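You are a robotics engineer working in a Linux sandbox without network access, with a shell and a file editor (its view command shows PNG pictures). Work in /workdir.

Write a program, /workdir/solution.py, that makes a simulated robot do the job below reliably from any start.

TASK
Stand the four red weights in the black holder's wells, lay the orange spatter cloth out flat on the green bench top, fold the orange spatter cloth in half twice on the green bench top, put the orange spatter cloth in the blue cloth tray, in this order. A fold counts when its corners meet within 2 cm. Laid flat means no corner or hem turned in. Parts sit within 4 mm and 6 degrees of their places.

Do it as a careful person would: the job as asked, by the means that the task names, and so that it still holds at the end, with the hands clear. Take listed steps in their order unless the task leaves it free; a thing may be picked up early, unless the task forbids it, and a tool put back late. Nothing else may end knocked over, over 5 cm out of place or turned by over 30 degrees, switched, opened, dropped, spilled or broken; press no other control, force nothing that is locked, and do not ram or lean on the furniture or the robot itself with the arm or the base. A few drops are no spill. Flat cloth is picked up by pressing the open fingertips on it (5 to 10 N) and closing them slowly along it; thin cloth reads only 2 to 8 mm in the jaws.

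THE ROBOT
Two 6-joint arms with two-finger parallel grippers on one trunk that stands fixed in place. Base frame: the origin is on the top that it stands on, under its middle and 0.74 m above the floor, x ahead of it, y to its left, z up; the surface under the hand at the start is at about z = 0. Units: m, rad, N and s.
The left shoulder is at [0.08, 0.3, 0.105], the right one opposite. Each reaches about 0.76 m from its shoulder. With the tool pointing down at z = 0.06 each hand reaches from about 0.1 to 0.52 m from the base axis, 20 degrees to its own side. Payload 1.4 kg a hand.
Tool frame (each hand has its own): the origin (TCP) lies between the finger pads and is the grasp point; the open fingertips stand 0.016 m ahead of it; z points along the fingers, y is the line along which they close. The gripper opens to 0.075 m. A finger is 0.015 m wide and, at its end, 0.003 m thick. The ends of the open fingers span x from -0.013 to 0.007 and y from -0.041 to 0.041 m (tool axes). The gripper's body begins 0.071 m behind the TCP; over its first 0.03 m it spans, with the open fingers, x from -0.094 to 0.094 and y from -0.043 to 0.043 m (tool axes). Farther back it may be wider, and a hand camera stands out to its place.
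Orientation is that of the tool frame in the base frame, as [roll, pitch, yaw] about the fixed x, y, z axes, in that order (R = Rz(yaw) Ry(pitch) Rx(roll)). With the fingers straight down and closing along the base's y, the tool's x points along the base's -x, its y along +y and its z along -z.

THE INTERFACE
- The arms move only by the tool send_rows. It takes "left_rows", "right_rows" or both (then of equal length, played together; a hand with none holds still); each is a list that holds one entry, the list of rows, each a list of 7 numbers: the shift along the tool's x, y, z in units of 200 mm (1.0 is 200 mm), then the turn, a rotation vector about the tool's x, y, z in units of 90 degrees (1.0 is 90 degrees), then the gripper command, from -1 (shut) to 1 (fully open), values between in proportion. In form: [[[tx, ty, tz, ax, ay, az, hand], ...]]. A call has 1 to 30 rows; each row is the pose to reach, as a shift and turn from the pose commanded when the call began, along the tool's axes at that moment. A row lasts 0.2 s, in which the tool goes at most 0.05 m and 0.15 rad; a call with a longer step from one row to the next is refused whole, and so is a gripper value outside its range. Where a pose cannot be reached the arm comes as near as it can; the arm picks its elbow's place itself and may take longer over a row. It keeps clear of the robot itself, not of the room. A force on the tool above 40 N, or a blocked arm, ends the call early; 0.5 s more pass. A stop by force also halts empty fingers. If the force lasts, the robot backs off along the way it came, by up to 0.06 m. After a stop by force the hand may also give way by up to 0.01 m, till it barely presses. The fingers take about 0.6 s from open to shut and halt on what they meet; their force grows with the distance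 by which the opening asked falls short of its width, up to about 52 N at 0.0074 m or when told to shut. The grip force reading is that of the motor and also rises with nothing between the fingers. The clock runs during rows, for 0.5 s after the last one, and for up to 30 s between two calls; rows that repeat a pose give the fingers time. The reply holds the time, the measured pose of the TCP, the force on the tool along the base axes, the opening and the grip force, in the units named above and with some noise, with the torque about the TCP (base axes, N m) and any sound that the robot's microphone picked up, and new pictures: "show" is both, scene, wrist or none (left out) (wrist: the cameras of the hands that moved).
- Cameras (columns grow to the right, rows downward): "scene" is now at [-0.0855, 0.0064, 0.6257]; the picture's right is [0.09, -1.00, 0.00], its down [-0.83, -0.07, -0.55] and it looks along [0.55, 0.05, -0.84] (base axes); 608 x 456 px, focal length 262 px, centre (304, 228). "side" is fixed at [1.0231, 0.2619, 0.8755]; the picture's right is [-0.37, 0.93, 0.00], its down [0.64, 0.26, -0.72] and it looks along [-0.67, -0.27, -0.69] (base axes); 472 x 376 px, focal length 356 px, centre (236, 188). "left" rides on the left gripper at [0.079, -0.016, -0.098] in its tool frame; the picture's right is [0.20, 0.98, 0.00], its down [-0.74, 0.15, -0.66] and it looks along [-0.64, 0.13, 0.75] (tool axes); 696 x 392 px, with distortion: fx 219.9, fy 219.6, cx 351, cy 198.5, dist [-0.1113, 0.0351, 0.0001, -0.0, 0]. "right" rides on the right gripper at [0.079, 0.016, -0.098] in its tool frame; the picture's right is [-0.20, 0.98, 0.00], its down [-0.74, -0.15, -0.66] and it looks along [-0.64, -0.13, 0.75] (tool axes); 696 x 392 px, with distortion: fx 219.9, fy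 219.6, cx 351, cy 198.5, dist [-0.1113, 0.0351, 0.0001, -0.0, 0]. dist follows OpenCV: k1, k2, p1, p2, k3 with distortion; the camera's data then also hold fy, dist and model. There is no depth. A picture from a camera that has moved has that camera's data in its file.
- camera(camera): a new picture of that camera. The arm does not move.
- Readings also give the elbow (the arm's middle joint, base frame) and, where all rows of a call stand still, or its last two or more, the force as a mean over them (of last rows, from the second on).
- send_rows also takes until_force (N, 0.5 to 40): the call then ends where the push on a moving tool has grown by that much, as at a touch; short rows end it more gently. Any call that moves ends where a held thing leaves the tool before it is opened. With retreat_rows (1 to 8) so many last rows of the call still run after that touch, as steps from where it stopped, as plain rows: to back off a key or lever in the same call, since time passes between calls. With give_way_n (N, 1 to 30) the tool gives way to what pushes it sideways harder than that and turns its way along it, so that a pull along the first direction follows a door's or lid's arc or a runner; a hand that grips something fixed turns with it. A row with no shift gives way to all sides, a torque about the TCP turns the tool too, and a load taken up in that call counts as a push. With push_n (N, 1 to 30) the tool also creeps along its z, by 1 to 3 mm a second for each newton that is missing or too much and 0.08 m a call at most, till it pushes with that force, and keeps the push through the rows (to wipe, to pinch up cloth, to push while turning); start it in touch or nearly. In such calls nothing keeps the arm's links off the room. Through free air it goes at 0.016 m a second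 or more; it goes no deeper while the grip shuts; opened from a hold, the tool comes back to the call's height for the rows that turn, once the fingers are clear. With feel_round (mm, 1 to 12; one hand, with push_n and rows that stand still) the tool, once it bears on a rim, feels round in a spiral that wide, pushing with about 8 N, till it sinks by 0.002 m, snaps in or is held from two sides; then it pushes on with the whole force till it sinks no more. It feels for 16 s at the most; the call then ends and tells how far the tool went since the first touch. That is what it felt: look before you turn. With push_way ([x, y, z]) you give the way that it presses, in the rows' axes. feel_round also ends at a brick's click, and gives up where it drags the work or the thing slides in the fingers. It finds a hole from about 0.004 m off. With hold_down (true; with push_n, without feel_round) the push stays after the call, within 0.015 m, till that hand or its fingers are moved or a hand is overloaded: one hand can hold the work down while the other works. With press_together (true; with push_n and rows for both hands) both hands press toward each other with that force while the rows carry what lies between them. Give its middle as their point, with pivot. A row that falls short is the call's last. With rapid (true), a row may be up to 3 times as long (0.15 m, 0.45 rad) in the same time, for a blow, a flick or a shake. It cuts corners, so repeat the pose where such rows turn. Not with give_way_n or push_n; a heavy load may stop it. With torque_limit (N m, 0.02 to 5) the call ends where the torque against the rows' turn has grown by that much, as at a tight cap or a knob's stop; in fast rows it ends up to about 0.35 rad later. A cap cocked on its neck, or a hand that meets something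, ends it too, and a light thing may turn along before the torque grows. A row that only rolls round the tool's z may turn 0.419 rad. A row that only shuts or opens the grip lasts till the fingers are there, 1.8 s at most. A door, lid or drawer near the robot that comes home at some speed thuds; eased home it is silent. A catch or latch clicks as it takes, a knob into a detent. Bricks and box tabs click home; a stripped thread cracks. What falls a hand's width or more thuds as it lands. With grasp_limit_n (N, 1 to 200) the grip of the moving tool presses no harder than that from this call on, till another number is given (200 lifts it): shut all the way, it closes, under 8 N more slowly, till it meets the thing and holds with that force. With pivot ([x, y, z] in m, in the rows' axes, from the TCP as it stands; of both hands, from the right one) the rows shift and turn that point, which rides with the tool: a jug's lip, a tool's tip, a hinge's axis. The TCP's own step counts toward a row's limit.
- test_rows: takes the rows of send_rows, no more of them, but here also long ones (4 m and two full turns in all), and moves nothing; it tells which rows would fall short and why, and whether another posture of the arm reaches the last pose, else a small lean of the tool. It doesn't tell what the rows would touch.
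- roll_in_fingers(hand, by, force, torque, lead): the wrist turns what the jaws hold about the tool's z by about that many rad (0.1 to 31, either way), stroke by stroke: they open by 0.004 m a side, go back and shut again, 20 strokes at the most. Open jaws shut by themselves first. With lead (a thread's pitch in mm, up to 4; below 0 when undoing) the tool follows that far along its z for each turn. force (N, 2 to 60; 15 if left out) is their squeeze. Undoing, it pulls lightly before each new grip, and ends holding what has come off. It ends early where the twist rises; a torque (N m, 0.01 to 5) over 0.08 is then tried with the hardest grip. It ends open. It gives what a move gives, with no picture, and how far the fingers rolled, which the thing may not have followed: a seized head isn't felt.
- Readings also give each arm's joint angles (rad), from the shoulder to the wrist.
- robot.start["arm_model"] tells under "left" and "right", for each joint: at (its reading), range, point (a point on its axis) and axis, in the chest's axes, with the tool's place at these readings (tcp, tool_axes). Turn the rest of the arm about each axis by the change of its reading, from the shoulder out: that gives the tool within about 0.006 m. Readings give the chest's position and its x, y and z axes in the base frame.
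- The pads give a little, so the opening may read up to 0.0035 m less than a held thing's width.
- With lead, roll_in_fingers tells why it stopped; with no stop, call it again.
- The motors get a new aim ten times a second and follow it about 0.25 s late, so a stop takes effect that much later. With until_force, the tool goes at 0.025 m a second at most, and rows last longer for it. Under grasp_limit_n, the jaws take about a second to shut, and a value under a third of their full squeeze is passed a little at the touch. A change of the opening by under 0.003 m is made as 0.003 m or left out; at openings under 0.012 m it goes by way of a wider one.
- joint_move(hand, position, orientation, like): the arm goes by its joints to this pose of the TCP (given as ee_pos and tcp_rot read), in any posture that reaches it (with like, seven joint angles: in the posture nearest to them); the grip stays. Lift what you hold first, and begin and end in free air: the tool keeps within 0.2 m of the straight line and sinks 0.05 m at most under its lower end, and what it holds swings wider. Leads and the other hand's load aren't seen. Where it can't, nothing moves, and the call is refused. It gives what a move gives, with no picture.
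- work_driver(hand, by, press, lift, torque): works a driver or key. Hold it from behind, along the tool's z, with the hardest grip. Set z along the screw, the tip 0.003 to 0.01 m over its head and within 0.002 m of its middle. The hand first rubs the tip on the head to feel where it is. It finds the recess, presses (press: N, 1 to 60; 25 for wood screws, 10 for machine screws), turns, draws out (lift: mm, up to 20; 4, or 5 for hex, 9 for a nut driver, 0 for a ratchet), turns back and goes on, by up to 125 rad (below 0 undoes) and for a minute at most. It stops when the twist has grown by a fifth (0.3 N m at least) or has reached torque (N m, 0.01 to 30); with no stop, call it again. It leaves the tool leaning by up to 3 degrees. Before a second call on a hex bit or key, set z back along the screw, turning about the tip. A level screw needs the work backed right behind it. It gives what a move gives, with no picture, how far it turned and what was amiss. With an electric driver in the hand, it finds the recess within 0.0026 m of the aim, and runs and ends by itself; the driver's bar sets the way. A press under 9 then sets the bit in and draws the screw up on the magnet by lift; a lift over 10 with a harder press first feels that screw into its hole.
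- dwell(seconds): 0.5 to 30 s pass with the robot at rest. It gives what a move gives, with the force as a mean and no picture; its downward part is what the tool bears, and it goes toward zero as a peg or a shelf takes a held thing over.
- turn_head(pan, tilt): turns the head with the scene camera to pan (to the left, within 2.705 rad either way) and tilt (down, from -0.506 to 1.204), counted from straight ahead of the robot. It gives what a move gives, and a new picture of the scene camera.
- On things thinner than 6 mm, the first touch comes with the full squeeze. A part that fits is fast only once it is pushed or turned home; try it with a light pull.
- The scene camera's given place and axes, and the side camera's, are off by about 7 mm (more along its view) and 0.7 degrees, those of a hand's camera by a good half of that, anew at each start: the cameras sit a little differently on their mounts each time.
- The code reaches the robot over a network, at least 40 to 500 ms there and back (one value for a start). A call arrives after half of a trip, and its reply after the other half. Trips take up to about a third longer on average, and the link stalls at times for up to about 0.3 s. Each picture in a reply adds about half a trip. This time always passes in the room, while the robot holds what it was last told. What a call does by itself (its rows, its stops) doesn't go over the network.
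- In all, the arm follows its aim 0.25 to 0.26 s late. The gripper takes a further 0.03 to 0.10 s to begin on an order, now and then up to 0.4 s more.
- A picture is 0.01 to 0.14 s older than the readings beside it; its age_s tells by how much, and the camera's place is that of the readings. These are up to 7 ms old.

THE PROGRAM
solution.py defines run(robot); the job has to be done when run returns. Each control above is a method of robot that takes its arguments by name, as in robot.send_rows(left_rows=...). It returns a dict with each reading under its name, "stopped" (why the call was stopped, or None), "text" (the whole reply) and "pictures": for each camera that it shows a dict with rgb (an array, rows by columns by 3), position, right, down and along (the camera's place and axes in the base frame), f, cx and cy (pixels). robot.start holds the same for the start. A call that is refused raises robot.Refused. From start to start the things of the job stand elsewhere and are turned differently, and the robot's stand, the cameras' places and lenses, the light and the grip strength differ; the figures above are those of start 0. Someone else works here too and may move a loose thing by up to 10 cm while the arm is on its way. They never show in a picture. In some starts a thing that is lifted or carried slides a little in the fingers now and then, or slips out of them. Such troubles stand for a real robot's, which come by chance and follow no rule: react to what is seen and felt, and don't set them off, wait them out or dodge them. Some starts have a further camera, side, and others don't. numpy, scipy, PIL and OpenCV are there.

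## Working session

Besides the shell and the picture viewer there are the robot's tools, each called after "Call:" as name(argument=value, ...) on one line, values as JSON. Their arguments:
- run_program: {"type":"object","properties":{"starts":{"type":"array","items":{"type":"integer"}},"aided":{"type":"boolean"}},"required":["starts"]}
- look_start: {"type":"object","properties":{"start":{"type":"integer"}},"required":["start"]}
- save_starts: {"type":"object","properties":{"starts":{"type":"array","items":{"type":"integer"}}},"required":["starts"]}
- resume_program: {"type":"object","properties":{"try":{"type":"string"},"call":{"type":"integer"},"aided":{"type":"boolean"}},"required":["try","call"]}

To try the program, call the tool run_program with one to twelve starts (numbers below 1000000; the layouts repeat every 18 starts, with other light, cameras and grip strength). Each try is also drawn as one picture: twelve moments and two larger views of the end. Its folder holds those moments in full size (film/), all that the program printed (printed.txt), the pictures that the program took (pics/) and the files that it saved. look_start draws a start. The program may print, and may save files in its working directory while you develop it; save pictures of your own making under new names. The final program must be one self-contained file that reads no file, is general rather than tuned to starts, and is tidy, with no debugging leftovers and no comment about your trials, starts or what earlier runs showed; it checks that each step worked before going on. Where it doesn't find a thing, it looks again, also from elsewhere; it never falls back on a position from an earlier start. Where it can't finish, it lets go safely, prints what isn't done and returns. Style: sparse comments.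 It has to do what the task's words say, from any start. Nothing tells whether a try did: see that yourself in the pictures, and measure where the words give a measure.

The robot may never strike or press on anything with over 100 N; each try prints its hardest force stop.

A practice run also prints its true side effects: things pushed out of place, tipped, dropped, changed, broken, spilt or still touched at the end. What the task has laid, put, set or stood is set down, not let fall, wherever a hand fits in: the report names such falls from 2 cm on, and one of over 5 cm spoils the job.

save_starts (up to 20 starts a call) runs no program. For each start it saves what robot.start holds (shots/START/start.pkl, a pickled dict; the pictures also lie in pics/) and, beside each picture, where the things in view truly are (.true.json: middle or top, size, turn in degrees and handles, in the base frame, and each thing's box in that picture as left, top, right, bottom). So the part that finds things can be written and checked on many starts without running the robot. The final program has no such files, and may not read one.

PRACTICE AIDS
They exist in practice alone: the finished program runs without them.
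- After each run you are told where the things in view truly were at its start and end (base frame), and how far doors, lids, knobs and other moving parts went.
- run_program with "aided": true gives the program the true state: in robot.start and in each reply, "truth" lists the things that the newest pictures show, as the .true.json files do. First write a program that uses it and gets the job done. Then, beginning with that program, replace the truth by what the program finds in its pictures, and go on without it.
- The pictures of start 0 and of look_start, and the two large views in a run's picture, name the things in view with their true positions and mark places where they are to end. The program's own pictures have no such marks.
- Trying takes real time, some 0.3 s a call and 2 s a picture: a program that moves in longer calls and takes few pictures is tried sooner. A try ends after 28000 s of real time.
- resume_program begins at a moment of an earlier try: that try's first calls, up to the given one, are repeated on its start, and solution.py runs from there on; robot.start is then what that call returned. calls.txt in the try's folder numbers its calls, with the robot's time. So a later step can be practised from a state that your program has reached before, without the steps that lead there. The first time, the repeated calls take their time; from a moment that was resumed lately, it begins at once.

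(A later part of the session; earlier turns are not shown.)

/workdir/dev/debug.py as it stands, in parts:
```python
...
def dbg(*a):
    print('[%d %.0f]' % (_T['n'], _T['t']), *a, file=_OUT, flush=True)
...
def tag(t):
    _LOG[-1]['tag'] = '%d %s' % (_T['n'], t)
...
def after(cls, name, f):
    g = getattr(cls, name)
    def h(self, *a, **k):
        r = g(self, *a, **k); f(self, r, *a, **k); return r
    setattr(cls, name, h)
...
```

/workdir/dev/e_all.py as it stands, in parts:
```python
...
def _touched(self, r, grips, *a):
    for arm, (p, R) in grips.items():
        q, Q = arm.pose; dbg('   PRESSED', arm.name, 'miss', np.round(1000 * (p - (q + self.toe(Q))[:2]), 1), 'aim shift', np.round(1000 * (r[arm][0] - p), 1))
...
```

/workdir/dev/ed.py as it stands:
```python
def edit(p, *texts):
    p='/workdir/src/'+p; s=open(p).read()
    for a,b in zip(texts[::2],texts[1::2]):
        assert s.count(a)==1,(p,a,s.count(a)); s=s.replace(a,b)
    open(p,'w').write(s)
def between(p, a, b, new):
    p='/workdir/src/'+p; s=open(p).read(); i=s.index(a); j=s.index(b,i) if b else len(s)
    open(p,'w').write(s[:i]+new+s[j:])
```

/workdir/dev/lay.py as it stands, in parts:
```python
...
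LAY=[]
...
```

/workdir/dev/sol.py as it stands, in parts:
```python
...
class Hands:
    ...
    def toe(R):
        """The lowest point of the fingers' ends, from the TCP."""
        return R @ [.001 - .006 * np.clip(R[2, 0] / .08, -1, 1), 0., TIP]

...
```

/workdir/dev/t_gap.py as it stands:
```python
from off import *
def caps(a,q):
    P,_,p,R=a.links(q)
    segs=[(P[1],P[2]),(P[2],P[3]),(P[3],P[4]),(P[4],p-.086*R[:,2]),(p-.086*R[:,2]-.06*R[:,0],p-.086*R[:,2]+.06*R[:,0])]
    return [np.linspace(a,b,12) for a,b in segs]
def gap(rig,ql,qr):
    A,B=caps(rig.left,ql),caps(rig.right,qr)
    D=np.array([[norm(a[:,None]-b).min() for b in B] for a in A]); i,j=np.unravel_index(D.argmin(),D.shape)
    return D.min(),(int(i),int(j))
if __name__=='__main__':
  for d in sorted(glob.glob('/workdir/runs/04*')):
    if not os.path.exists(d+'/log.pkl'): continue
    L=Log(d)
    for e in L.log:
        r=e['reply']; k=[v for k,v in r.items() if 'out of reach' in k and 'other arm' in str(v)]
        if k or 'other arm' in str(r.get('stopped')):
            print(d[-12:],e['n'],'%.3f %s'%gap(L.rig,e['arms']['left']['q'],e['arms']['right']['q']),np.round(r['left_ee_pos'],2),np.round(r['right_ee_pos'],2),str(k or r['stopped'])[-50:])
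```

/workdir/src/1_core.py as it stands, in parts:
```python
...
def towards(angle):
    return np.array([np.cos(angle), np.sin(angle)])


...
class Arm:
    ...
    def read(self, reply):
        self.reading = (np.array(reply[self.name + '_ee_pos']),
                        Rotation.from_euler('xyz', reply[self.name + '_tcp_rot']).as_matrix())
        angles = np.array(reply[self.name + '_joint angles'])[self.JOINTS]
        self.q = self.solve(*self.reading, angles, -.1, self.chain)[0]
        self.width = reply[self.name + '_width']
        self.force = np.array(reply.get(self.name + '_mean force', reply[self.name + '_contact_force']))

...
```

```bash
cd /workdir; cat dev/e_all.py dev/trace.py dev/t_all.py dev/build.sh dev/e_nospread.py dev/resume.py; cat src/3_setup.py
```

```text
trace(Weights, 'fetch', 'seat', 'check', 'set_aside', 'search', 'straighten', 'pull_out')
trace(Cloth, 'set_down', 'shift', 'draw', 'spread', 'hem_corners', 'take_tip', 'take', 'take_far_end', 'take_apex', 'lay_out', 'fold', 'turn_strip', 'lay_fold', 'stow', 'draw_back', 'line_up')
trace(Hands, 'stretch', 'let_go', 'slide')
_sinit = Stopped.__init__
def _si(self, *a): _sinit(self, *a); dbg('!! Stopped', *a)
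Stopped.__init__ = _si
def _found(self, r):
    tag('find f%d' % self.folds)
    _LOG[-1]['extra'] = dict(edge=self.bench.edge, folds=self.folds, holder=self.bench.holder, tray=self.bench.tray)
    c, o = tcloth()
    if c is not None:
        d = norm(c[:, None] - c)
        t = truth('tray'); dbg('   TRAYAT', self.bench.tray, t and t[0].get('top'))
        dbg('   TRUE', np.round(c, 3).tolist(), o, 'gaps', np.round(np.sort(d[np.triu_indices(4, 1)]) * 1000).astype(int))
after(Cloth, 'find', _found)
after(Sheet, '__init__', lambda s, r, v, p: dbg('   SHEET c', s.centre, 'yaw %.2f' % s.yaw, 'd', s.depths, 'w', s.widths, 'flaw %.4f' % s.flaw, 'area %.3f' % (p.area / CLOTH_SIDE ** 2)))
after(Hands, 'stretch', lambda s, r, *a: snap(s.rig, 'stretch %.3f' % r))
after(Hands, 'hover', lambda s, r, *a: tag('hover'))
def _pinched(self, arms):
    dbg('   held', [(a.name, round(a.width, 4)) for a in arms])
before(Hands, 'confirm', _pinched)
def _grips(self, grips, *a, **k):
    c, o = tcloth()
    for arm, (p, R) in grips.items():
        dbg('   PINCH', arm.name, p, 'head %.2f' % bearing(-R[:, 0]), 'z', R[:, 2], '' if c is None else np.round(norm(c[:, :2] - p), 3))
before(Hands, 'pinch', _grips)
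_lk = Rig.look
def _look(self, arm=None):
    import sys
    r = _lk(self, arm); n = sys._getframe(1).f_code.co_name
    if n != 'survey':
        tag(n); c, o = tcloth()
        if c is not None: dbg('   true', n, np.round(c, 3).tolist())
    return r
Rig.look = _look
after(Bench, 'calibrate', lambda b, r: dbg('CAL holder', b.holder, 'tray', b.tray, 'edge', b.edge, [(a.name, np.round(np.degrees(a.error[:6]), 1).tolist()) for a in b.rig.arms]))
after(Weights, 'stand_all', lambda w, r: dbg('WEIGHTS', [np.round(t['centre'], 4).tolist() for t in truth('weight')], w.bench.wells.round(4).tolist()))
_n = [0]
def _limit(self, *a):
    _n[0] += 1
    if _n[0] > LIMIT or _T['t'] > TMAX: raise Unfinished('debug limit')
before(Cloth, 'advance', _limit)
LIMIT = 30; TMAX = 800
after(Cloth, 'lay_out', lambda *a: 0)
_nh = Cloth.near_hem
def _near(patch, y):
    h = _nh(patch, y); dbg('   hem', np.round(h * 1000).astype(int), 'area %.2f' % (patch.area / CLOTH_SIDE ** 2)); return h
Cloth.near_hem = staticmethod(_near)
_dr = Sheet.drift
def _drift(self, view, boxes):
    try: alt = _dr(self, view, [])
    except Stopped: alt = None
    r = _dr(self, view, boxes); dbg('   DRIFT', r, 'cloth only', alt, 'hand', view.hand[0]); return r
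Sheet.drift = _drift
after(Sheet, 'turned_in', lambda s, r, v, k: dbg('   TURNED', k, round(1000 * r)))
def _caller(names):
    import sys
    f = sys._getframe()
    while f:
        if f.f_code.co_name in names: return f.f_code.co_name
        f = f.f_back
def _touched(self, r, grips, *a):
    for arm, (p, R) in grips.items():
        q, Q = arm.pose; dbg('   PRESSED', arm.name, 'miss', np.round(1000 * (p - (q + self.toe(Q))[:2]), 1), 'aim shift', np.round(1000 * (r[arm][0] - p), 1))
after(Hands, 'press_on', _touched)
after(Cloth, 'misses', lambda s, r, sheet: (tag('pressed'), dbg('   MISSES', {a.name: np.round(1000 * m, 1).tolist() for a, m in r.items()})))
def _surveyed(self, r):
    if _caller(('stow',)):
        tag('stow'); t = truth('tray'); dbg('   TRAY', self.tray, self.tray_seen, t and t[0].get('top'), 'width', self.tray_arm.width)
        if STOWSNAP: snap(self.rig, 'stow', ('side', 'left'))
after(Bench, 'survey', _surveyed); STOWSNAP = False
def _pinch_done(self, r, *a, **k):
    if _caller(('fold', 'stow')): snap(self.rig, 'pinched')
after(Hands, 'pinch', _pinch_done)
before(Cloth, 'lay_fold', lambda s, *a: snap(s.rig, 'hanging'))
def _resumed_run(robot):
    rig, bench = resumed(robot); cloth = Cloth(rig, bench); cloth.folds = _STATE['extra'].get('folds', 0)
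    for a in rig.arms: a.adrift = False
    global TMAX; TMAX += _T['t']
    try: cloth.put_away(); print('Done.')
    except Unfinished as e: print(e)
run = guarded(_resumed_run if '_STATE' in globals() else run)
def trace(cls, *names):
    def fmt(x):
        if isinstance(x, View): return 'view'
        if isinstance(x, Arm): return x.name
        if isinstance(x, (list, tuple)): return '[' + ' '.join(fmt(y) for y in x[:6]) + ']'
        if isinstance(x, np.ndarray): return str(x) if x.size <= 12 else 'arr%s' % (x.shape,)
        if isinstance(x, float): return '%.4g' % x
        return '.' if isinstance(x, (Sheet, Patch, dict)) else str(x)[:60]
    for name in names:
        def make(f, name):
            def g(self, *a, **k):
                dbg('>', name, fmt(a), k or '')
                r = f(self, *a, **k)
                if r is not None: dbg('<', name, fmt(r))
                return r
            return g
        setattr(cls, name, make(getattr(cls, name), name))
_f = fit_outlines
def fit_outlines(*a, **k):
    x, c = _f(*a, **k); dbg('  fit', x, c); return x, c
_rec = Rig.rise
def _recover(self, *a, **k):
    import sys; dbg('RECOVER', sys.exc_info()[1]); return _rec(self, *a, **k)
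Rig.rise = _recover
"""reach of all cloth steps on all layouts, against a fake robot"""
from t_gap import *
from lay import LAY
import time
L=Log('/workdir/runs/032_start4'); rig=L.rig
for a in rig.arms: a.error[:]=0
worst=[0]
def call(name,**kw):
    for a in rig.arms: a.q=a.goal_q; a.width=W[0]
    rig.views={a:None for a in rig.arms}
    return {'stopped':None}
W=[.0025]
rig.call=call
_c=Arm.command
def command(self,p,R,press):
    worst[0]=max(worst[0],self.solve(p,R,self.goal_q,.03)[1]); r=_c(self,p,R,press); Q[self.name].append(self.goal_q); return r
Q={'left':[],'right':[]}; G=[(1,0)]
_m=Rig.move
def move(s,plans,*a,**k):
    for v in Q.values(): v.clear()
    _m(s,plans,*a,**k)
    if len(plans)==2: G[0]=min([G[0]]+[gap(rig,a,b) for a,b in zip(Q['left'],Q['right'])])
Rig.move=move
Arm.command=command
class S:
    def __init__(s,c,yaw,size):
        s.centre=np.array(c[:2]); s.yaw=yaw; s.corners=square(s.centre,s.yaw,size); s.bows=np.zeros(4); s.depths=np.full(2,size[0]); s.widths=np.full(2,size[1])
    def drift(s,*a): return np.zeros(2)
    def turned_in(s,*a): return 0
Cloth.misses=lambda s,sheet:{}
last=[0]; _s=Hands.stroke; info=['']
def stroke(s,arm,path,spots,*a):
    last[0]=path; P=_s(s,arm,path,spots,*a)
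    if P:
        sp=(P[0][0]-path[0][:2])@turn(UP*path[0][2])[:2,:2]
        info[0]+=' %s(%.0f,%.0f)h%.1f..%.1f l%.1f'%(arm.name[0],*(1000*sp),bearing(-P[0][1][:,0]),bearing(-P[-1][1][:,0]),max(np.arccos(-R[2,2]) for _,R in P))
    else: info[0]+=' x'
    return P
Hands.stroke=stroke
for k in map(int,sys.argv[1:]) if sys.argv[1:] else range(18):
    b=Bench(rig); b.holder,b.tray,b.edge=np.array(LAY[k]['holder']),np.array(LAY[k]['tray']),LAY[k]['far']-.005; b.holder_arm,b.tray_arm=rig.right,rig.left; b.survey=lambda:None
    for a in rig.arms: a.obstacles=b.obstacles
    c=Cloth(rig,b); out=['%d'%k]; t=time.time()
    def do(n,f):
        rig.park(*rig.arms); worst[0]=0; info[0]=''; G[0]=(1,0)
        try: f(); out.append(n+info[0]+(' gap %.3f%s'%G[0] if G[0][0]<.135 else '')+(' MISS %.3f'%worst[0] if worst[0]>.002 else ''))
        except Stopped as e: out.append(n+' !'+str(e))
    W[0]=.0025
    do('back',lambda:c.draw(at(c.place+[.1,0],0),at(c.place-[.015,0],0)))
    do('F1',lambda:c.fold(S(c.place,0,(.41,.41))))
    do('turn',lambda:c.turn_strip(S([b.edge-.175,c.place[1]],0,(.205,.415))))
    P=last[0]; out.append('room %.3f'%min(b.room(cloth_outline(square(p,p[2],(.41,.205)))[1][:,:2]) for p in P)); c.shifts=0
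    do('F2',lambda:c.fold(S(P[-1],0,(.41,.205))))
    do('line',lambda:c.line_up(S([b.edge-.175,P[-1][1]],0,(.205,.205))))
    P=last[0]; W[0]=.011; s=S(P[-1],nearest_side(P[-1][2],0),(.205,.205))
    do('stow',lambda:(c.line_up(s) and print('again'),c.stow(s)))
    print(' | '.join(out),'%.0fs'%(time.time()-t),flush=True)
#!/bin/bash
cd /workdir; cat src/*.py > dev/sol.py
if [ -n "$1" ]; then cat src/*.py dev/debug.py "$@" > solution.py; else cat src/*.py > solution.py; fi
python3 -m py_compile solution.py && date
def _stop(self, *a): raise Unfinished('enough')
Cloth.spread = _stop
_sd = Cloth.set_down
def _sd2(self):
    _sd(self); self.find()
    if self.mishaps >= 2: raise Unfinished('enough')
Cloth.set_down = _sd2
"""usage: resume.py TRY CALL files...   builds solution.py with the state after that call embedded"""
import sys, pickle, base64, zlib, subprocess, numpy as np
d, n = '/workdir/runs/' + sys.argv[1], int(sys.argv[2])
L = pickle.load(open(d + '/log.pkl', 'rb'))
e = [e for e in L['log'] if e['n'] == n][0]
def plain(x):
    if isinstance(x, dict): return {k: plain(v) for k, v in x.items() if k not in ('rgb', 'text')}
    if isinstance(x, (list, tuple)): return [plain(v) for v in x]
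    if isinstance(x, np.ndarray): return x.tolist()
    if isinstance(x, np.generic): return x.item()
    return x
# the aim is updated after the call returns: take the state logged at the beginning of the next call if there is one
nxt = [x for x in L['log'] if x['n'] == n + 1]
arms = e.get('after') or (nxt[0]['arms'] if nxt and nxt[0]['name'] == 'camera' else e['arms'])
assert e['name'] == 'camera' or 'after' in e or (nxt and nxt[0]['name'] == 'camera'), 'resume at a camera call'
st = plain(dict(start=L['start'], arms=arms, scene_error=e['scene_error'], holder=L['holder'], tray=L['tray'], n=n, extra=e.get('extra', {})))
open('/workdir/dev/_state.py', 'w').write('\n_STATE = ' + repr(st) + '''
_START = _STATE['start']
def resumed(robot):
    class R: start = _START
    rig = Rig(R); rig.robot = robot
    for a in rig.arms:
        for k, v in _STATE['arms'][a.name].items():
            setattr(a, k, tuple(np.array(x) for x in v) if k == 'aim' else np.array(v) if isinstance(v, list) else v)
    rig.scene_error = np.array(_STATE['scene_error']); _T['n'] = _STATE['n']
    b = Bench(rig); b.holder, b.tray = np.array(_STATE['holder']), np.array(_STATE['tray'])
    b.holder_arm, b.tray_arm = sorted(rig.arms, key=lambda arm: norm(arm.base - b.holder[:2]))
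    b.view = rig.look(); b.edge = _STATE['extra'].get('edge') or b.far_edge(b.view)
    for a in rig.arms: a.obstacles = b.obstacles
    return rig, b
''')
subprocess.run(['/workdir/dev/build.sh', 'dev/_state.py'] + sys.argv[3:])


# ---------------------------------------------------------------- calibration and survey

FINGERTIPS = np.array([[.0065, -.0395, TIP], [.0065, .0395, TIP]])


class Bench:
    """Where the holder and the tray stand, and the calibration that rests on them."""

    def __init__(self, rig):
        self.rig = rig
        self.view = self.holder = self.tray = self.edge = self.holder_arm = self.tray_arm = None
        self.tray_seen = False

    def calibrate(self):
        rig = self.rig
        for arm in rig.arms:
            p = arm.pose[0]
            rig.anchor(arm, at(p, .14), tool(arm.heading(p), .2))
        for heading, tilt in ((1.45, 1.), (1.1, .9), (1.7, 1.1)):
            rig.park(*rig.arms, heading=heading)
            view = View(rig.call('turn_head', pan=0., tilt=tilt)['pictures']['scene'])
            if self.calibrate_scene(view) and self.calibrate_lenses() and self.calibrate_arms():
                return
        raise Unfinished('the holder and the tray could not be measured')

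    def calibrate_scene(self, view):
        rough = find_box(view, HOLDER), find_box(view, TRAY)
        if rough[0] is None or rough[1] is None:
            return False

        def sights(x):
            seen = view.corrected(x[:6])
            boxes = [(HOLDER, x[6:9]), (TRAY, x[9:])] + [(PLATE, at(arm.base - .001, 0)) for arm in self.rig.arms]
            return [(seen, box_outline(box, pose, view.place)) for box, pose in boxes]

        spread = np.r_[[.012] * 3, .007, .007, .012, [.03, .03, .1] * 2]
        x, counts = fit_outlines(sights, np.r_[np.zeros(6), rough[0], rough[1]], spread, (8, 4, 2))
        self.rig.scene_error, self.holder, self.tray = x[:6], x[6:9], x[9:]
        self.view = view.corrected(x[:6])
        self.holder_arm, self.tray_arm = sorted(self.rig.arms, key=lambda arm: norm(arm.base - self.holder[:2]))
        self.edge = self.far_edge(self.view)
        return min(counts[:2]) >= 25

    @staticmethod
    def far_edge(view):
        chart = Chart(view, 0., .002, (.3, -.25), (.85, .25))
        green = cv2.morphologyEx((chart['green'] > .5).astype(np.uint8), cv2.MORPH_OPEN, np.ones((7, 7)))
        return chart.low[0] + chart.cell * np.percentile((green * np.arange(green.shape[1])).max(1), 60)

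    def plain_views(self, arm):
        """Poses in which both fingertips stand out against the bench or the tray, the best first."""
        chart = Chart(self.view)
        headings, reaches = (x.ravel() for x in np.meshgrid(np.arange(-1.3, .55, .1) * -arm.side, np.arange(.2, .37, .02)))
        out = towards(headings).T
        spots = arm.base + reaches[:, None] * out
        room = np.min([sum(chart.room(chart[colour] > .5, spots + .03 * out + side * across(out))
                           for colour in ('green', 'blue')) for side in (-.06, .06)], 0)
        return [(at(spots[k], .075), tool(headings[k])) for k in np.argsort(-room)]

    def calibrate_lenses(self):
        rig = self.rig
        waiting = {arm: self.plain_views(arm) for arm in rig.arms}
        for k in (0, 4, 12):
            rig.move({arm: rig.route(arm, *poses[k]) for arm, poses in waiting.items()}, look=True)
            waiting = {arm: poses for arm, poses in waiting.items() if not self.calibrate_lens(arm, rig.views[arm])}
            if not waiting:
                return True
        return False

    @staticmethod
    def calibrate_lens(arm, view):
        tips = view.hand[0] + FINGERTIPS @ view.hand[1].T
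        pixels = [find_fingertip(view, expected) for expected in view.project(tips)]
        if pixels[0] is None or pixels[1] is None:
            return False
        fit = least_squares(lambda x: np.r_[(view.project(tips - x) - pixels).ravel(), 80 * x], np.zeros(3))
        if np.abs(fit.fun).max() > 2.5:
            return False
        arm.lens_place = arm.lens_place + view.hand[1].T @ fit.x
        return True

    def calibrate_arms(self):
        rig = self.rig
        targets = {self.tray_arm: (TRAY, self.tray), self.holder_arm: (HOLDER, self.holder)}
        views = {arm: [] for arm in rig.arms}
        for back, aside, z, lean, swivel in ((.04, -.03, .12, .1, .7), (.03, 0, .1, 0., 0.), (.01, 0, .1, .45, 0.),
                                             (.04, .08, .12, .1, -.8)):
            plans = {}
            for arm, (_, pose) in targets.items():
                out = unit(pose[:2] - arm.base)
                reach = np.clip(norm(pose[:2] - arm.base) - back, .19, .33)
                p = at(arm.base + reach * out - arm.side * aside * across(out), z)
                R = tool(arm.heading(p), lean, -arm.side * swivel)
                plans[arm] = [Step(p, R)] if views[arm] else rig.route(arm, p, R)
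            rig.move(plans, look=True, rest=2)
            for arm in rig.arms:
                views[arm].append(rig.views[arm])
        return all([self.calibrate_joints(arm, views[arm], *targets[arm]) for arm in rig.arms])

    @staticmethod
    def calibrate_joints(arm, views, box, pose):
        eyes = []
        for view in views:
            view.mount(arm)
            eyes.append(view.place)

        def sights(x):
            for view, eye in zip(views, eyes):
                view.mount(arm, x[:9])
                yield view, box_outline(box, x[9:], eye)

        spread = np.r_[.012, .01, .01, .06, .04, .04, [.004] * 3, .0012, .0012, .004]
        x, counts = fit_outlines(sights, np.r_[np.zeros(9), pose], spread, (14, 8, 4, 2), search=40)
        if sorted(counts)[1] < 18:
            return False
        arm.error = x[:9]
        return True

    def survey(self):
        """A scene picture, in which the holder and the tray are found anew if they have moved."""
        view = self.view = self.rig.look()
        holder, tray = (self.follow(view, box, pose) for box, pose in self.boxes)
        self.tray_seen = tray is not None
        self.holder, self.tray = self.holder if holder is None else holder, tray if self.tray_seen else self.tray
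        return view

    @staticmethod
    def follow(view, box, pose):
        def fit(guess):
            x, counts = fit_outlines(lambda x: [(view, box_outline(box, x, view.place))], guess, np.array([.01, .01, .05]), (4, 2))
            return x, counts[0]

        x, count = fit(pose)
        rough = find_box(view, box) if count < 40 else None
        if rough is not None:
            elsewhere, more = fit(rough)
            if more > max(25, count + 10):
                return elsewhere
        if count < 15:
            return None
        return x if count >= 25 and norm(x[:2] - pose[:2]) > .003 else pose

    @property
    def wells(self):
        return wells_of(self.holder)

    @property
    def boxes(self):
        return (HOLDER, self.holder), (TRAY, self.tray)

    @property
    def obstacles(self):
        return [(self.holder, WELL_PITCH + KNOB_WIDTH, .052), (self.tray, TRAY.top[0], TRAY.height)]

    def room(self, points):
        return min(outside(pose, box.top[0], points).min() for box, pose in self.boxes)

    def lane(self, margin, more_at_holder=0.):
        """The range of y between the holder and the tray, less a margin on each side as far as there is room."""
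        spans = sorted(square(pose, pose[2], box.top + 2 * more_at_holder * (box is HOLDER))[:, 1].tolist() for box, pose in self.boxes)
        low, high = max(spans[0]), min(spans[1])
        return min(low + margin, (low + high) / 2), max(high - margin, (low + high) / 2)
```

```bash
cd /workdir/dev; python3 - <<'E'
s=open('e_all.py').read()
a=s.index('def _touched'); b=s.index('def _surveyed')
s=s[:a]+'''def _touched(self, r, aims, jaw):
    for arm, (p, R) in aims.items():
        q, Q = arm.pose; dbg('   PRESSED', arm.name, 'jaw %.3f' % jaw, 'miss', np.round(1000 * (p - (q + self.toe(Q))[:2]), 1))
after(Hands, 'press_on', _touched)
after(Cloth, 'misses', lambda s, r, sheet, g: (tag('half' if g else 'pressed'), dbg('   MISSES %.3f' % g, {a.name: np.round(1000 * m, 1).tolist() for a, m in r.items()})))
after(Sheet, 'gathered', lambda s, r, v, g: dbg('   GATHERED', np.round(1000 * (r.corners - s.corners) @ towards(s.yaw), 1)))
'''+s[b:]
open('e_all.py','w').write(s)
s=open('t_all.py').read()
s=s.replace("Cloth.misses=lambda s,sheet:{}","Cloth.misses=lambda s,sheet,g:{}")
open('t_all.py','w').write(s)
E
./build.sh; time python3 t_all.py
```

```text
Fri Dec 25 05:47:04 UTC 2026Traceback (most recent call last):
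  File "/workdir/dev/t_all.py", line 50, in <module>
    do('F1',lambda:c.fold(S(c.place,0,(.41,.41))))
    ~~^^^^^^^^^^^^^^^^^^^^^^^^^^^^^^^^^^^^^^^^^^^^
  File "/workdir/dev/t_all.py", line 46, in do
    try: f(); out.append(n+info[0]+(' gap %.3f%s'%G[0] if G[0][0]<.135 else '')+(' MISS %.3f'%worst[0] if worst[0]>.002 else ''))
         ~^^
  File "/workdir/dev/t_all.py", line 50, in <lambda>
    do('F1',lambda:c.fold(S(c.place,0,(.41,.41))))
                   ~~~~~~^^^^^^^^^^^^^^^^^^^^^^^^
  File "/workdir/dev/sol.py", line 1675, in fold
    hands.pinch(grips, jaw, (force,), (.0003, .008), lambda gathered: self.misses(sheet, gathered))
    ~~~~~~~~~~~^^^^^^^^^^^^^^^^^^^^^^^^^^^^^^^^^^^^^^^^^^^^^^^^^^^^^^^^^^^^^^^^^^^^^^^^^^^^^^^^^^^^
  File "/workdir/dev/sol.py", line 1274, in pinch
    self.press_on(aims, jaw)
    ~~~~~~~~~~~~~^^^^^^^^^^^
  File "/workdir/dev/sol.py", line 1251, in press_on
    self.rig.move({arm: [Step(press=0.), Step(arm.goal[0] + .012 * UP)] * (arm.press > 0) + [
                        ~~~~~~~~~~~~~~~~~~~~~~~~~~~~~~~~~~~~~~~~~~~~~~~~^~~~~~~~~~~~~~~~~
TypeError: can't multiply sequence by non-int of type 'numpy.bool'

real	0m1.059s
user	0m0.898s
sys	0m0.143s
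```

```bash
cd /workdir/dev; cat > /tmp/p.py <<'E'
from ed import *
edit('5_hands.py', "* (arm.press > 0) + [", "* bool(arm.press) + [")
E
PYTHONPATH=. python3 /tmp/p.py; ./build.sh; time python3 t_all.py
```

```text
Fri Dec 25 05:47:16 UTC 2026
0 | back l(-155,110)h-0.0..-0.0 l0.0 r(-155,-110)h-0.0..-0.0 l0.0 | F1 | turn l(120,0)h0.2..-1.4 l0.5 r(-130,-0)h1.4..-0.1 l0.4 | room 0.027 | F2 gap 0.118(4, 4) | line l(0,0)h-0.0..-1.6 l0.3 | stow 2s
1 | back l(-155,110)h-0.0..-0.0 l0.0 r(-155,-110)h-0.0..-0.0 l0.0 | F1 | turn r(120,-0)h-0.3..1.3 l0.5 l(-130,0)h-1.5..0.1 l0.4 | room 0.003 | F2 gap 0.118(4, 4) | line l(0,0)h0.1..-1.5 l0.0 | stow 2s
2 | back l(-155,110)h-0.0..-0.0 l0.0 r(-155,-110)h-0.0..-0.0 l0.0 | F1 | turn r(120,-0)h-0.2..1.3 l0.5 l(-130,0)h-1.4..0.1 l0.4 | room 0.027 | F2 gap 0.118(4, 4) | line l(0,0)h0.2..-1.3 l0.0 | stow 2s
3 | back l(-155,110)h-0.0..-0.0 l0.0 r(-155,-110)h-0.0..-0.0 l0.0 | F1 | turn l(120,0)h0.2..-1.4 l0.3 r(-130,-0)h2.1..0.5 l0.4 | room 0.043 | F2 gap 0.118(4, 4) | line l(0,0)h-0.0..-1.4 l0.1 | stow 2s
4 | back l(-155,110)h-0.0..-0.0 l0.0 r(-155,-110)h-0.0..-0.0 l0.0 | F1 | turn l(120,0)h0.2..-1.4 l0.5 r(-130,-0)h1.4..-0.2 l0.4 | room 0.011 | F2 gap 0.118(4, 4) | line l(0,0)h-0.1..-1.2 l0.3 | stow 2s
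5 | back l(-155,110)h-0.0..-0.0 l0.0 r(-155,-110)h-0.0..-0.0 l0.0 | F1 | turn l(120,0)h0.2..-1.4 l0.5 r(-130,-0)h1.4..-0.2 l0.4 | room 0.011 | F2 gap 0.118(4, 4) | line l(0,0)h0.1..-1.8 l0.3 | stow 2s
6 | back l(-130,110)h-0.0..-0.0 l0.2 r(-155,-110)h-0.0..-0.0 l0.0 | F1 | turn r(100,-0)h-0.5..1.1 l0.7 l(-130,0)h-0.9..0.6 l0.4 | room 0.000 | F2 gap 0.118(4, 4) | line l(0,0)h0.4..-0.9 l0.0 | stow 3s
7 | back l(-155,110)h-0.0..-0.0 l0.0 r(-155,-110)h-0.0..-0.0 l0.0 | F1 | turn r(120,-0)h-0.3..1.3 l0.5 l(-130,0)h-1.5..0.1 l0.4 | room 0.011 | F2 gap 0.118(4, 4) | line l(0,0)h0.2..-1.5 l0.0 | stow 2s
8 | back l(-155,110)h-0.0..-0.0 l0.0 r(-155,-110)h-0.0..-0.0 l0.0 | F1 | turn r(120,-0)h-0.2..1.3 l0.5 l(-130,0)h-1.4..0.1 l0.4 | room 0.013 | F2 gap 0.118(4, 4) | line l(0,0)h0.4..-1.7 l0.0 | stow 2s
9 | back l(-155,110)h-0.0..-0.0 l0.0 r(-155,-110)h-0.0..-0.0 l0.0 | F1 | turn r(120,-0)h-0.2..1.3 l0.5 l(-130,0)h-1.4..0.1 l0.4 | room 0.027 | F2 gap 0.118(4, 4) | line l(0,0)h0.2..-1.4 l0.0 | stow 2s
10 | back l(-155,110)h-0.0..-0.0 l0.0 r(-155,-110)h-0.0..-0.0 l0.0 | F1 | turn r(120,-0)h-0.2..1.3 l0.5 l(-130,0)h-1.4..0.1 l0.4 | room 0.027 | F2 gap 0.118(4, 4) | line l(0,0)h0.3..-1.5 l0.0 | stow 2s
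11 | back l(-155,160)h-0.0..-0.0 l0.0 r(-155,-60)h-0.0..-0.0 l0.0 | F1 | turn l(120,0)h0.1..-1.5 l0.3 r(-130,-0)h0.9..-0.7 l0.4 | room -0.015 | F2 gap 0.118(4, 4) | line l(0,0)h-0.1..-1.6 l0.1 | stow 2s
12 | back l(-155,110)h-0.0..-0.0 l0.0 r(-155,-110)h-0.0..-0.0 l0.0 | F1 | turn r(120,-0)h-0.3..1.3 l0.5 l(-130,0)h-1.5..0.1 l0.4 | room 0.003 | F2 gap 0.118(4, 4) | line l(0,0)h0.0..-1.1 l0.0 | stow 2s
13 | back l(-155,110)h-0.0..-0.0 l0.0 r(-155,-110)h-0.0..-0.0 l0.0 | F1 | turn r(120,-0)h-0.2..1.3 l0.5 l(-130,0)h-1.4..0.1 l0.4 | room 0.027 | F2 gap 0.118(4, 4) | line l(0,0)h0.2..-1.1 l0.0 | stow 2s
14 | back l(-155,110)h-0.0..-0.0 l0.0 r(-155,-110)h-0.0..-0.0 l0.0 | F1 | turn l(120,0)h0.2..-1.4 l0.5 r(-130,-0)h1.3..-0.2 l0.4 | room 0.009 | F2 gap 0.118(4, 4) | line l(0,0)h0.2..-1.8 l0.3 | stow 2s
15 | back l(-155,110)h-0.0..-0.0 l0.0 r(-155,-110)h-0.0..-0.0 l0.0 | F1 | turn r(120,-0)h-0.2..1.3 l0.5 l(-130,0)h-1.4..0.1 l0.4 | room 0.027 | F2 gap 0.118(4, 4) | line l(0,0)h0.3..-1.5 l0.0 | stow 2s
16 | back l(-155,110)h-0.0..-0.0 l0.0 r(-155,-110)h-0.0..-0.0 l0.0 | F1 | turn r(120,-0)h-0.2..1.3 l0.5 l(-130,0)h-1.4..0.1 l0.4 | room 0.027 | F2 gap 0.118(4, 4) | line l(0,0)h0.2..-1.3 l0.0 | stow 2s
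17 | back l(-155,110)h-0.0..-0.0 l0.0 r(-155,-110)h-0.0..-0.0 l0.0 | F1 | turn r(120,-0)h-0.3..1.3 l0.5 l(-130,0)h-1.5..0.1 l0.4 | room -0.005 | F2 gap 0.118(4, 4) | line l(0,0)h0.3..-1.7 l0.0 | stow 2s
real	0m36.954s
user	0m37.094s
sys	0m0.056s
```

```bash
cd /workdir/dev; python3 -c "
from lay import LAY
for k in range(18): print(k, LAY[k])
"; cat ../src/2_vision.py | sed -n 1,200p; ls ../runs | tail -30
```

```text
0 {'tray': array([0.287     , 0.364     , 1.58824962]), 'holder': array([ 0.31, -0.36,  0.  ]), 'far': 0.595}
1 {'tray': array([0.263     , 0.353     , 1.58824962]), 'holder': array([ 0.31, -0.31,  0.  ]), 'far': 0.595}
2 {'tray': array([0.286     , 0.501     , 1.65806279]), 'holder': array([ 0.31, -0.31,  0.  ]), 'far': 0.595}
3 {'tray': array([0.323     , 0.399     , 1.76278254]), 'holder': array([ 0.26, -0.36,  0.  ]), 'far': 0.5449999999999999}
4 {'tray': array([0.325     , 0.366     , 2.07694181]), 'holder': array([ 0.31, -0.36,  0.  ]), 'far': 0.595}
5 {'tray': array([0.339     , 0.357     , 1.22173048]), 'holder': array([ 0.31, -0.41,  0.  ]), 'far': 0.595}
6 {'tray': array([0.274     , 0.555     , 1.83259571]), 'holder': array([ 0.31, -0.11,  0.  ]), 'far': 0.595}
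7 {'tray': array([0.32      , 0.396     , 1.44862328]), 'holder': array([ 0.31, -0.31,  0.  ]), 'far': 0.595}
8 {'tray': array([0.377     , 0.435     , 1.04719755]), 'holder': array([ 0.31, -0.31,  0.  ]), 'far': 0.595}
9 {'tray': array([0.351     , 0.439     , 1.57079633]), 'holder': array([ 0.31, -0.31,  0.  ]), 'far': 0.595}
10 {'tray': array([0.293     , 0.488     , 1.34390352]), 'holder': array([ 0.31, -0.31,  0.  ]), 'far': 0.595}
11 {'tray': array([0.357    , 0.269    , 1.6231562]), 'holder': array([ 0.26, -0.36,  0.  ]), 'far': 0.5449999999999999}
12 {'tray': array([0.334     , 0.397     , 2.00712864]), 'holder': array([ 0.31, -0.31,  0.  ]), 'far': 0.595}
13 {'tray': array([0.295     , 0.495     , 1.90240888]), 'holder': array([ 0.31, -0.31,  0.  ]), 'far': 0.595}
14 {'tray': array([0.33     , 0.337    , 1.1693706]), 'holder': array([ 0.31, -0.41,  0.  ]), 'far': 0.595}
15 {'tray': array([0.36      , 0.459     , 1.32645023]), 'holder': array([ 0.31, -0.31,  0.  ]), 'far': 0.595}
16 {'tray': array([0.318     , 0.458     , 1.60570291]), 'holder': array([ 0.31, -0.31,  0.  ]), 'far': 0.595}
17 {'tray': array([0.389     , 0.381     , 1.08210414]), 'holder': array([ 0.31, -0.31,  0.  ]), 'far': 0.595}


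# ---------------------------------------------------------------- pictures

class View:
    """A picture with its colour classes and its camera's corrected pose."""

    def __init__(self, picture, arm=None):
        self.rgb = picture['rgb']
        self.focal = np.array([picture['f'], picture.get('fy', picture['f'])])
        self.centre = np.array([picture['cx'], picture['cy']]) - .5
        self.bend = picture.get('dist', (0., 0.))[:2]
        if arm:
            self.q = arm.q
            self.mount(arm)
        else:
            self.place = np.array(picture['position'])
            self.axes = Rotation.from_matrix([picture[k] for k in ('right', 'down', 'along')]).as_matrix()
        self.classify()

    def classify(self):
        """Colours are balanced on the bench's green; at a glancing angle the cloth looks pale."""
        r, g, b = cv2.GaussianBlur(self.rgb.astype(np.float32), (0, 0), .7).transpose(2, 0, 1)
        warm, cold, level = (r - g) / (r + g + 10), (b - g) / (b + g + 10), 90.
        bench = (warm < -.07) & (cold < .03) & (g > 30)
        if bench.sum() > 3000:
            warm, cold, level = warm - np.median(warm[bench]) - .13, cold - np.median(cold[bench]) - .095, np.median(g[bench])
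        green, red = (warm < -.08) & (cold < .08), (warm > .35) & (cold > -.17)
        pale = (warm > .08) & (cold < -.4 * warm) & (r > 1.3 * level) & (cv2.dilate(red.astype(np.uint8), np.ones((9, 9))) == 0)
        grey, dim = (np.abs(warm) < .1) & (np.abs(cold) < .17), green & (g < .5 * level)
        self.masks = {'green': green, 'bench': green & ~dim, 'blue': (warm < -.1) & (cold > .12), 'red': red, 'grey': grey,
                      'orange': (warm > .14) & (cold < -.17) | pale, 'black': grey & (r + g + b < 390) | dim,
                      'ground': (warm < -.04) | (warm < .06) & (g > level)}
        self.contrast = {'blue': g - b, 'red': g - r, 'orange': g - r, 'grey': g - r, 'black': 1.7 * g - r}

    def mount(self, arm, error=None):
        self.hand = p, R = arm.true(self.q, error)[:2]
        self.place, self.axes = p + R @ arm.lens_place, arm.lens_turn @ R.T

    def corrected(self, error):
        view = copy.copy(self)
        view.place, view.axes = self.place + error[3:] @ self.axes, turn(error[:3]) @ self.axes
        return view

    def project(self, points):
        local = (points - self.place) @ self.axes.T
        flat = local[..., :2] / np.maximum(local[..., 2:], 1e-3)
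        r2 = (flat ** 2).sum(-1, keepdims=True)
        return flat * (1 + self.bend[0] * r2 + self.bend[1] * r2 ** 2) * self.focal + self.centre

    def rays(self, pixels):
        flat = seen = (pixels - self.centre) / self.focal
        for _ in range(10):
            r2 = (flat ** 2).sum(-1, keepdims=True)
            flat = seen / (1 + self.bend[0] * r2 + self.bend[1] * r2 ** 2)
        return np.concatenate([flat, np.ones_like(flat[..., :1])], -1) @ self.axes

    def on_level(self, pixels, z=0.):
        rays = self.rays(pixels)
        return (self.place + rays * (z - self.place[2]) / np.minimum(rays[..., 2:], -1e-3))[..., :2]

    def blobs(self, colour, least):
        count, labels, stats, _ = cv2.connectedComponentsWithStats(self.masks[colour].astype(np.uint8))
        return [np.argwhere(labels == k)[:, ::-1] for k in range(1, count) if stats[k, cv2.CC_STAT_AREA] >= least]


class Chart:
    """A picture seen from above, on one level."""

    def __init__(self, view, z=0., cell=.005, low=(-.1, -.85), high=(.8, .85)):
        self.view, self.low, self.cell = view, np.array(low), cell
        x, y = (np.arange(a, b, cell) for a, b in zip(low, high))
        points = np.stack(np.broadcast_arrays(x[None], y[:, None], z), -1)
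        self.pixels = np.clip(view.project(points), -9999, 9999).astype(np.float32)

    def __getitem__(self, colour):
        return cv2.remap(self.view.masks[colour].astype(np.float32), self.pixels, None, cv2.INTER_LINEAR)

    def points(self, cells):
        return self.low + self.cell * np.asarray(cells)

    def cells(self, points):
        return (points - self.low) / self.cell

    def room(self, free, points):
        """How far the points lie inside a mask."""
        mask = np.pad(free[1:-1, 1:-1].astype(np.uint8), 1)
        return self.cell * sample(cv2.distanceTransform(mask, cv2.DIST_L2, 5), self.cells(points))


def sample(image, pixels):
    return map_coordinates(image.astype(np.float32), [pixels[..., 1], pixels[..., 0]], order=1)


Box = namedtuple('Box', 'colour top foot height')
HOLDER = Box('black', np.array([.1435, .1435]), np.array([.1435, .1435]), .017)
TRAY = Box('blue', np.array([.281, .281]), np.array([.274, .274]), .026)
PLATE = Box('grey', np.array([.07, .198]), np.array([.07, .198]), .002)
WELL_PITCH, WELL_FLOOR = .073, .005
DISC_RADIUS, DISC_HEIGHT, KNOB_HEIGHT, KNOB_WIDTH = .02, .012, .043, .021
WEIGHT_PARTS = ((-.006, .0205), (.006, .0205), (.01, .009)), ((.02, .0105), (.04, .0105))  # heights and radii
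CLOTH_SIDE = .41
RED_BLEED = .8  # pixels by which red spreads beyond its edges


def wells_of(holder):
    return square(holder, holder[2], WELL_PITCH)


def box_outline(box, pose, eye, level=0.):
    """Colour, points and anticlockwise tangents of a box's outline as seen from the eye."""
    points, tangents = [], []
    for k in range(4):
        out = towards(pose[2] + k * np.pi / 2)
        beyond = (eye[:2] - pose[:2]) @ out - box.top[k % 2] / 2
        shows_foot = beyond * box.height / (eye[2] - box.height) > (box.top - box.foot)[k % 2] / 2
        size, z = (box.foot, 0.) if shows_foot else (box.top, box.height)
        along = np.linspace(-.42, .42, 20)[:, None] * size[1 - k % 2] * across(out)
        points.append(np.c_[pose[:2] + out * size[k % 2] / 2 + along, np.full(20, z + level)])
        tangents.append(np.tile(at(across(out), 0), (20, 1)))
    return box.colour, np.vstack(points), np.vstack(tangents)


def disc_outline(foot, eye, sunk=False):
    low, high = np.linspace(-1.3, 1.3, 15), np.linspace(1.75, 2.2, 3)
    rim = towards(bearing(eye - foot) + np.r_[low, high, -high]).T
    points = np.c_[DISC_RADIUS * rim, np.r_[np.full(15, sunk * DISC_HEIGHT), np.full(6, DISC_HEIGHT)]]
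    return 'red', foot + points, np.c_[across(rim), np.zeros(len(rim))]


def cloth_outline(corners, bows=np.zeros(4), shares=np.linspace(.04, .96, 30)):
    hems = np.roll(corners, -1, 0) - corners
    bulges = np.sin(np.pi * shares)[:, None] * (bows[:, None] * across(unit(hems)))[:, None]
    points = (corners[:, None] + shares[:, None] * hems[:, None] - bulges).reshape(-1, 2)
    tangents = np.repeat(unit(hems), len(shares), 0)
    return 'orange', np.c_[points, np.full(len(points), .002)], np.c_[tangents, np.zeros(len(points))]


def outline_pixels(view, outline):
    pixels = view.project(outline[1])
    return pixels, across(unit(view.project(outline[1] + 1e-4 * outline[2]) - pixels))


def borders(view, colour):
    return view.masks[colour], ~view.masks['red'] if colour == 'red' else view.masks['ground' if colour == 'orange' else 'bench']


def best_shift(view, outline, reach):
    pixels, normals = outline_pixels(view, outline)
    steps = np.arange(-reach, reach + 1, 2)
    shifts = np.array(list(itertools.product(steps, steps)))
    inside, outside = borders(view, outline[0])
    score = sum((sample(inside, pixels + shifts[:, None] - d * normals)
                 * sample(outside, pixels + shifts[:, None] + d * normals)).sum(1) for d in (4, 8))
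    return shifts[np.argmax(score - .05 * norm(shifts))]


def find_edges(view, outline, reach, shift=0):
    pixels, normals = outline_pixels(view, outline)
    pixels = pixels + shift
    steps = np.arange(-reach - 3, reach + 3.01, .5)
    lines = pixels[:, None] + steps[None, :, None] * normals[:, None]
    inside, outside = (sample(mask, lines) > .7 for mask in borders(view, outline[0]))
    profile = sample(view.contrast[outline[0]], lines)
    slope = profile[:, 2:] - profile[:, :-2]
    valid = slope[:, 5:-5] * inside[:, :-12] * outside[:, 12:]
    near = valid.argmax(1)[:, None] + 5 + np.arange(-4, 5)
    weight = np.maximum(np.take_along_axis(slope, near, 1), 0) ** 2 + 1e-9
    offset = (weight * steps[1:-1][near]).sum(1) / weight.sum(1) - RED_BLEED * (outline[0] == 'red')
    limits = np.array(view.rgb.shape[1::-1]) - 1
    seen = ((lines[:, [0, -1]] > 0) & (lines[:, [0, -1]] < limits)).all((1, 2))
    return pixels + offset[:, None] * normals, normals, seen & (valid.max(1) > 2)


def fit_outlines(sights, guess, spread, reaches, search=0):
    """Fits the numbers that sights(x) turns into (view, outline) pairs; also counts each outline's matches."""
    x = guess = np.array(guess, float)
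    for reach in reaches:
        found = [find_edges(view, outline, reach, best_shift(view, outline, search) if search else 0)
                 for view, outline in sights(x)]
        search, soft = 0, max(.4, reach / 3)

        def misses(x):
            return [((view.project(outline[1]) - pixels) * normals).sum(1)[good]
                    for (view, outline), (pixels, normals, good) in zip(sights(x), found)]

        def cost(z):
            miss = np.concatenate(misses(guess + z * spread))
            return np.r_[np.sign(miss) * soft * np.sqrt(np.log1p((miss / (soft * stretch)) ** 2)) * stretch, .6 * z]

        for stretch in (10, 1) if reach > 6 else (1,):
            x = guess + spread * least_squares(cost, (x - guess) / spread, max_nfev=8).x
    return x, [int((np.abs(miss) < max(1.2, .4 * reaches[-1])).sum()) for miss in misses(x)]


def find_box(view, box):
    """Rough pose of a square thing on the bench, or None."""
    chart = Chart(view, box.height / 2)
    inside, green = chart[box.colour], chart['green']
    half, best = box.top[0] / 2, (0, None)
050_start147
050_start148
050_start149
050_start150
050_start151
050_start152
050_start153
050_start154
050_start155
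051_start144
052_start144
053_start144
054_start144
055_start156
055_start157
055_start158
055_start159
055_start160
055_start161
055_start162
055_start163
055_start164
055_start165
055_start166
055_start168
056_start144
057_start144
058_start144
059_start144
060_start144
```

```bash
cd /workdir/dev; cat t_gap.py | head -40; python3 - <<'E'
import pickle,glob,cv2,numpy as np,os
ims=[]
for d in ['055_start157','055_start164','050_start150','055_start168']:
    L=pickle.load(open('/workdir/runs/%s/log.pkl'%d,'rb'))
    es=[e for e in L['log'] if str(e.get('tag','')).startswith('find')]
    print(d,len(es),es[-1].keys(), L['start']['arm_model']['left']['range'][0])
    print(sorted(os.listdir('/workdir/runs/%s/pics'%d))[-4:])
E
```

```text
from off import *
def caps(a,q):
    P,_,p,R=a.links(q)
    segs=[(P[1],P[2]),(P[2],P[3]),(P[3],P[4]),(P[4],p-.086*R[:,2]),(p-.086*R[:,2]-.06*R[:,0],p-.086*R[:,2]+.06*R[:,0])]
    return [np.linspace(a,b,12) for a,b in segs]
def gap(rig,ql,qr):
    A,B=caps(rig.left,ql),caps(rig.right,qr)
    D=np.array([[norm(a[:,None]-b).min() for b in B] for a in A]); i,j=np.unravel_index(D.argmin(),D.shape)
    return D.min(),(int(i),int(j))
if __name__=='__main__':
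  for d in sorted(glob.glob('/workdir/runs/04*')):
    if not os.path.exists(d+'/log.pkl'): continue
    L=Log(d)
    for e in L.log:
        r=e['reply']; k=[v for k,v in r.items() if 'out of reach' in k and 'other arm' in str(v)]
        if k or 'other arm' in str(r.get('stopped')):
            print(d[-12:],e['n'],'%.3f %s'%gap(L.rig,e['arms']['left']['q'],e['arms']['right']['q']),np.round(r['left_ee_pos'],2),np.round(r['right_ee_pos'],2),str(k or r['stopped'])[-50:])Traceback (most recent call last):
  File "<stdin>", line 6, in <module>
IndexError: list index out of range
```

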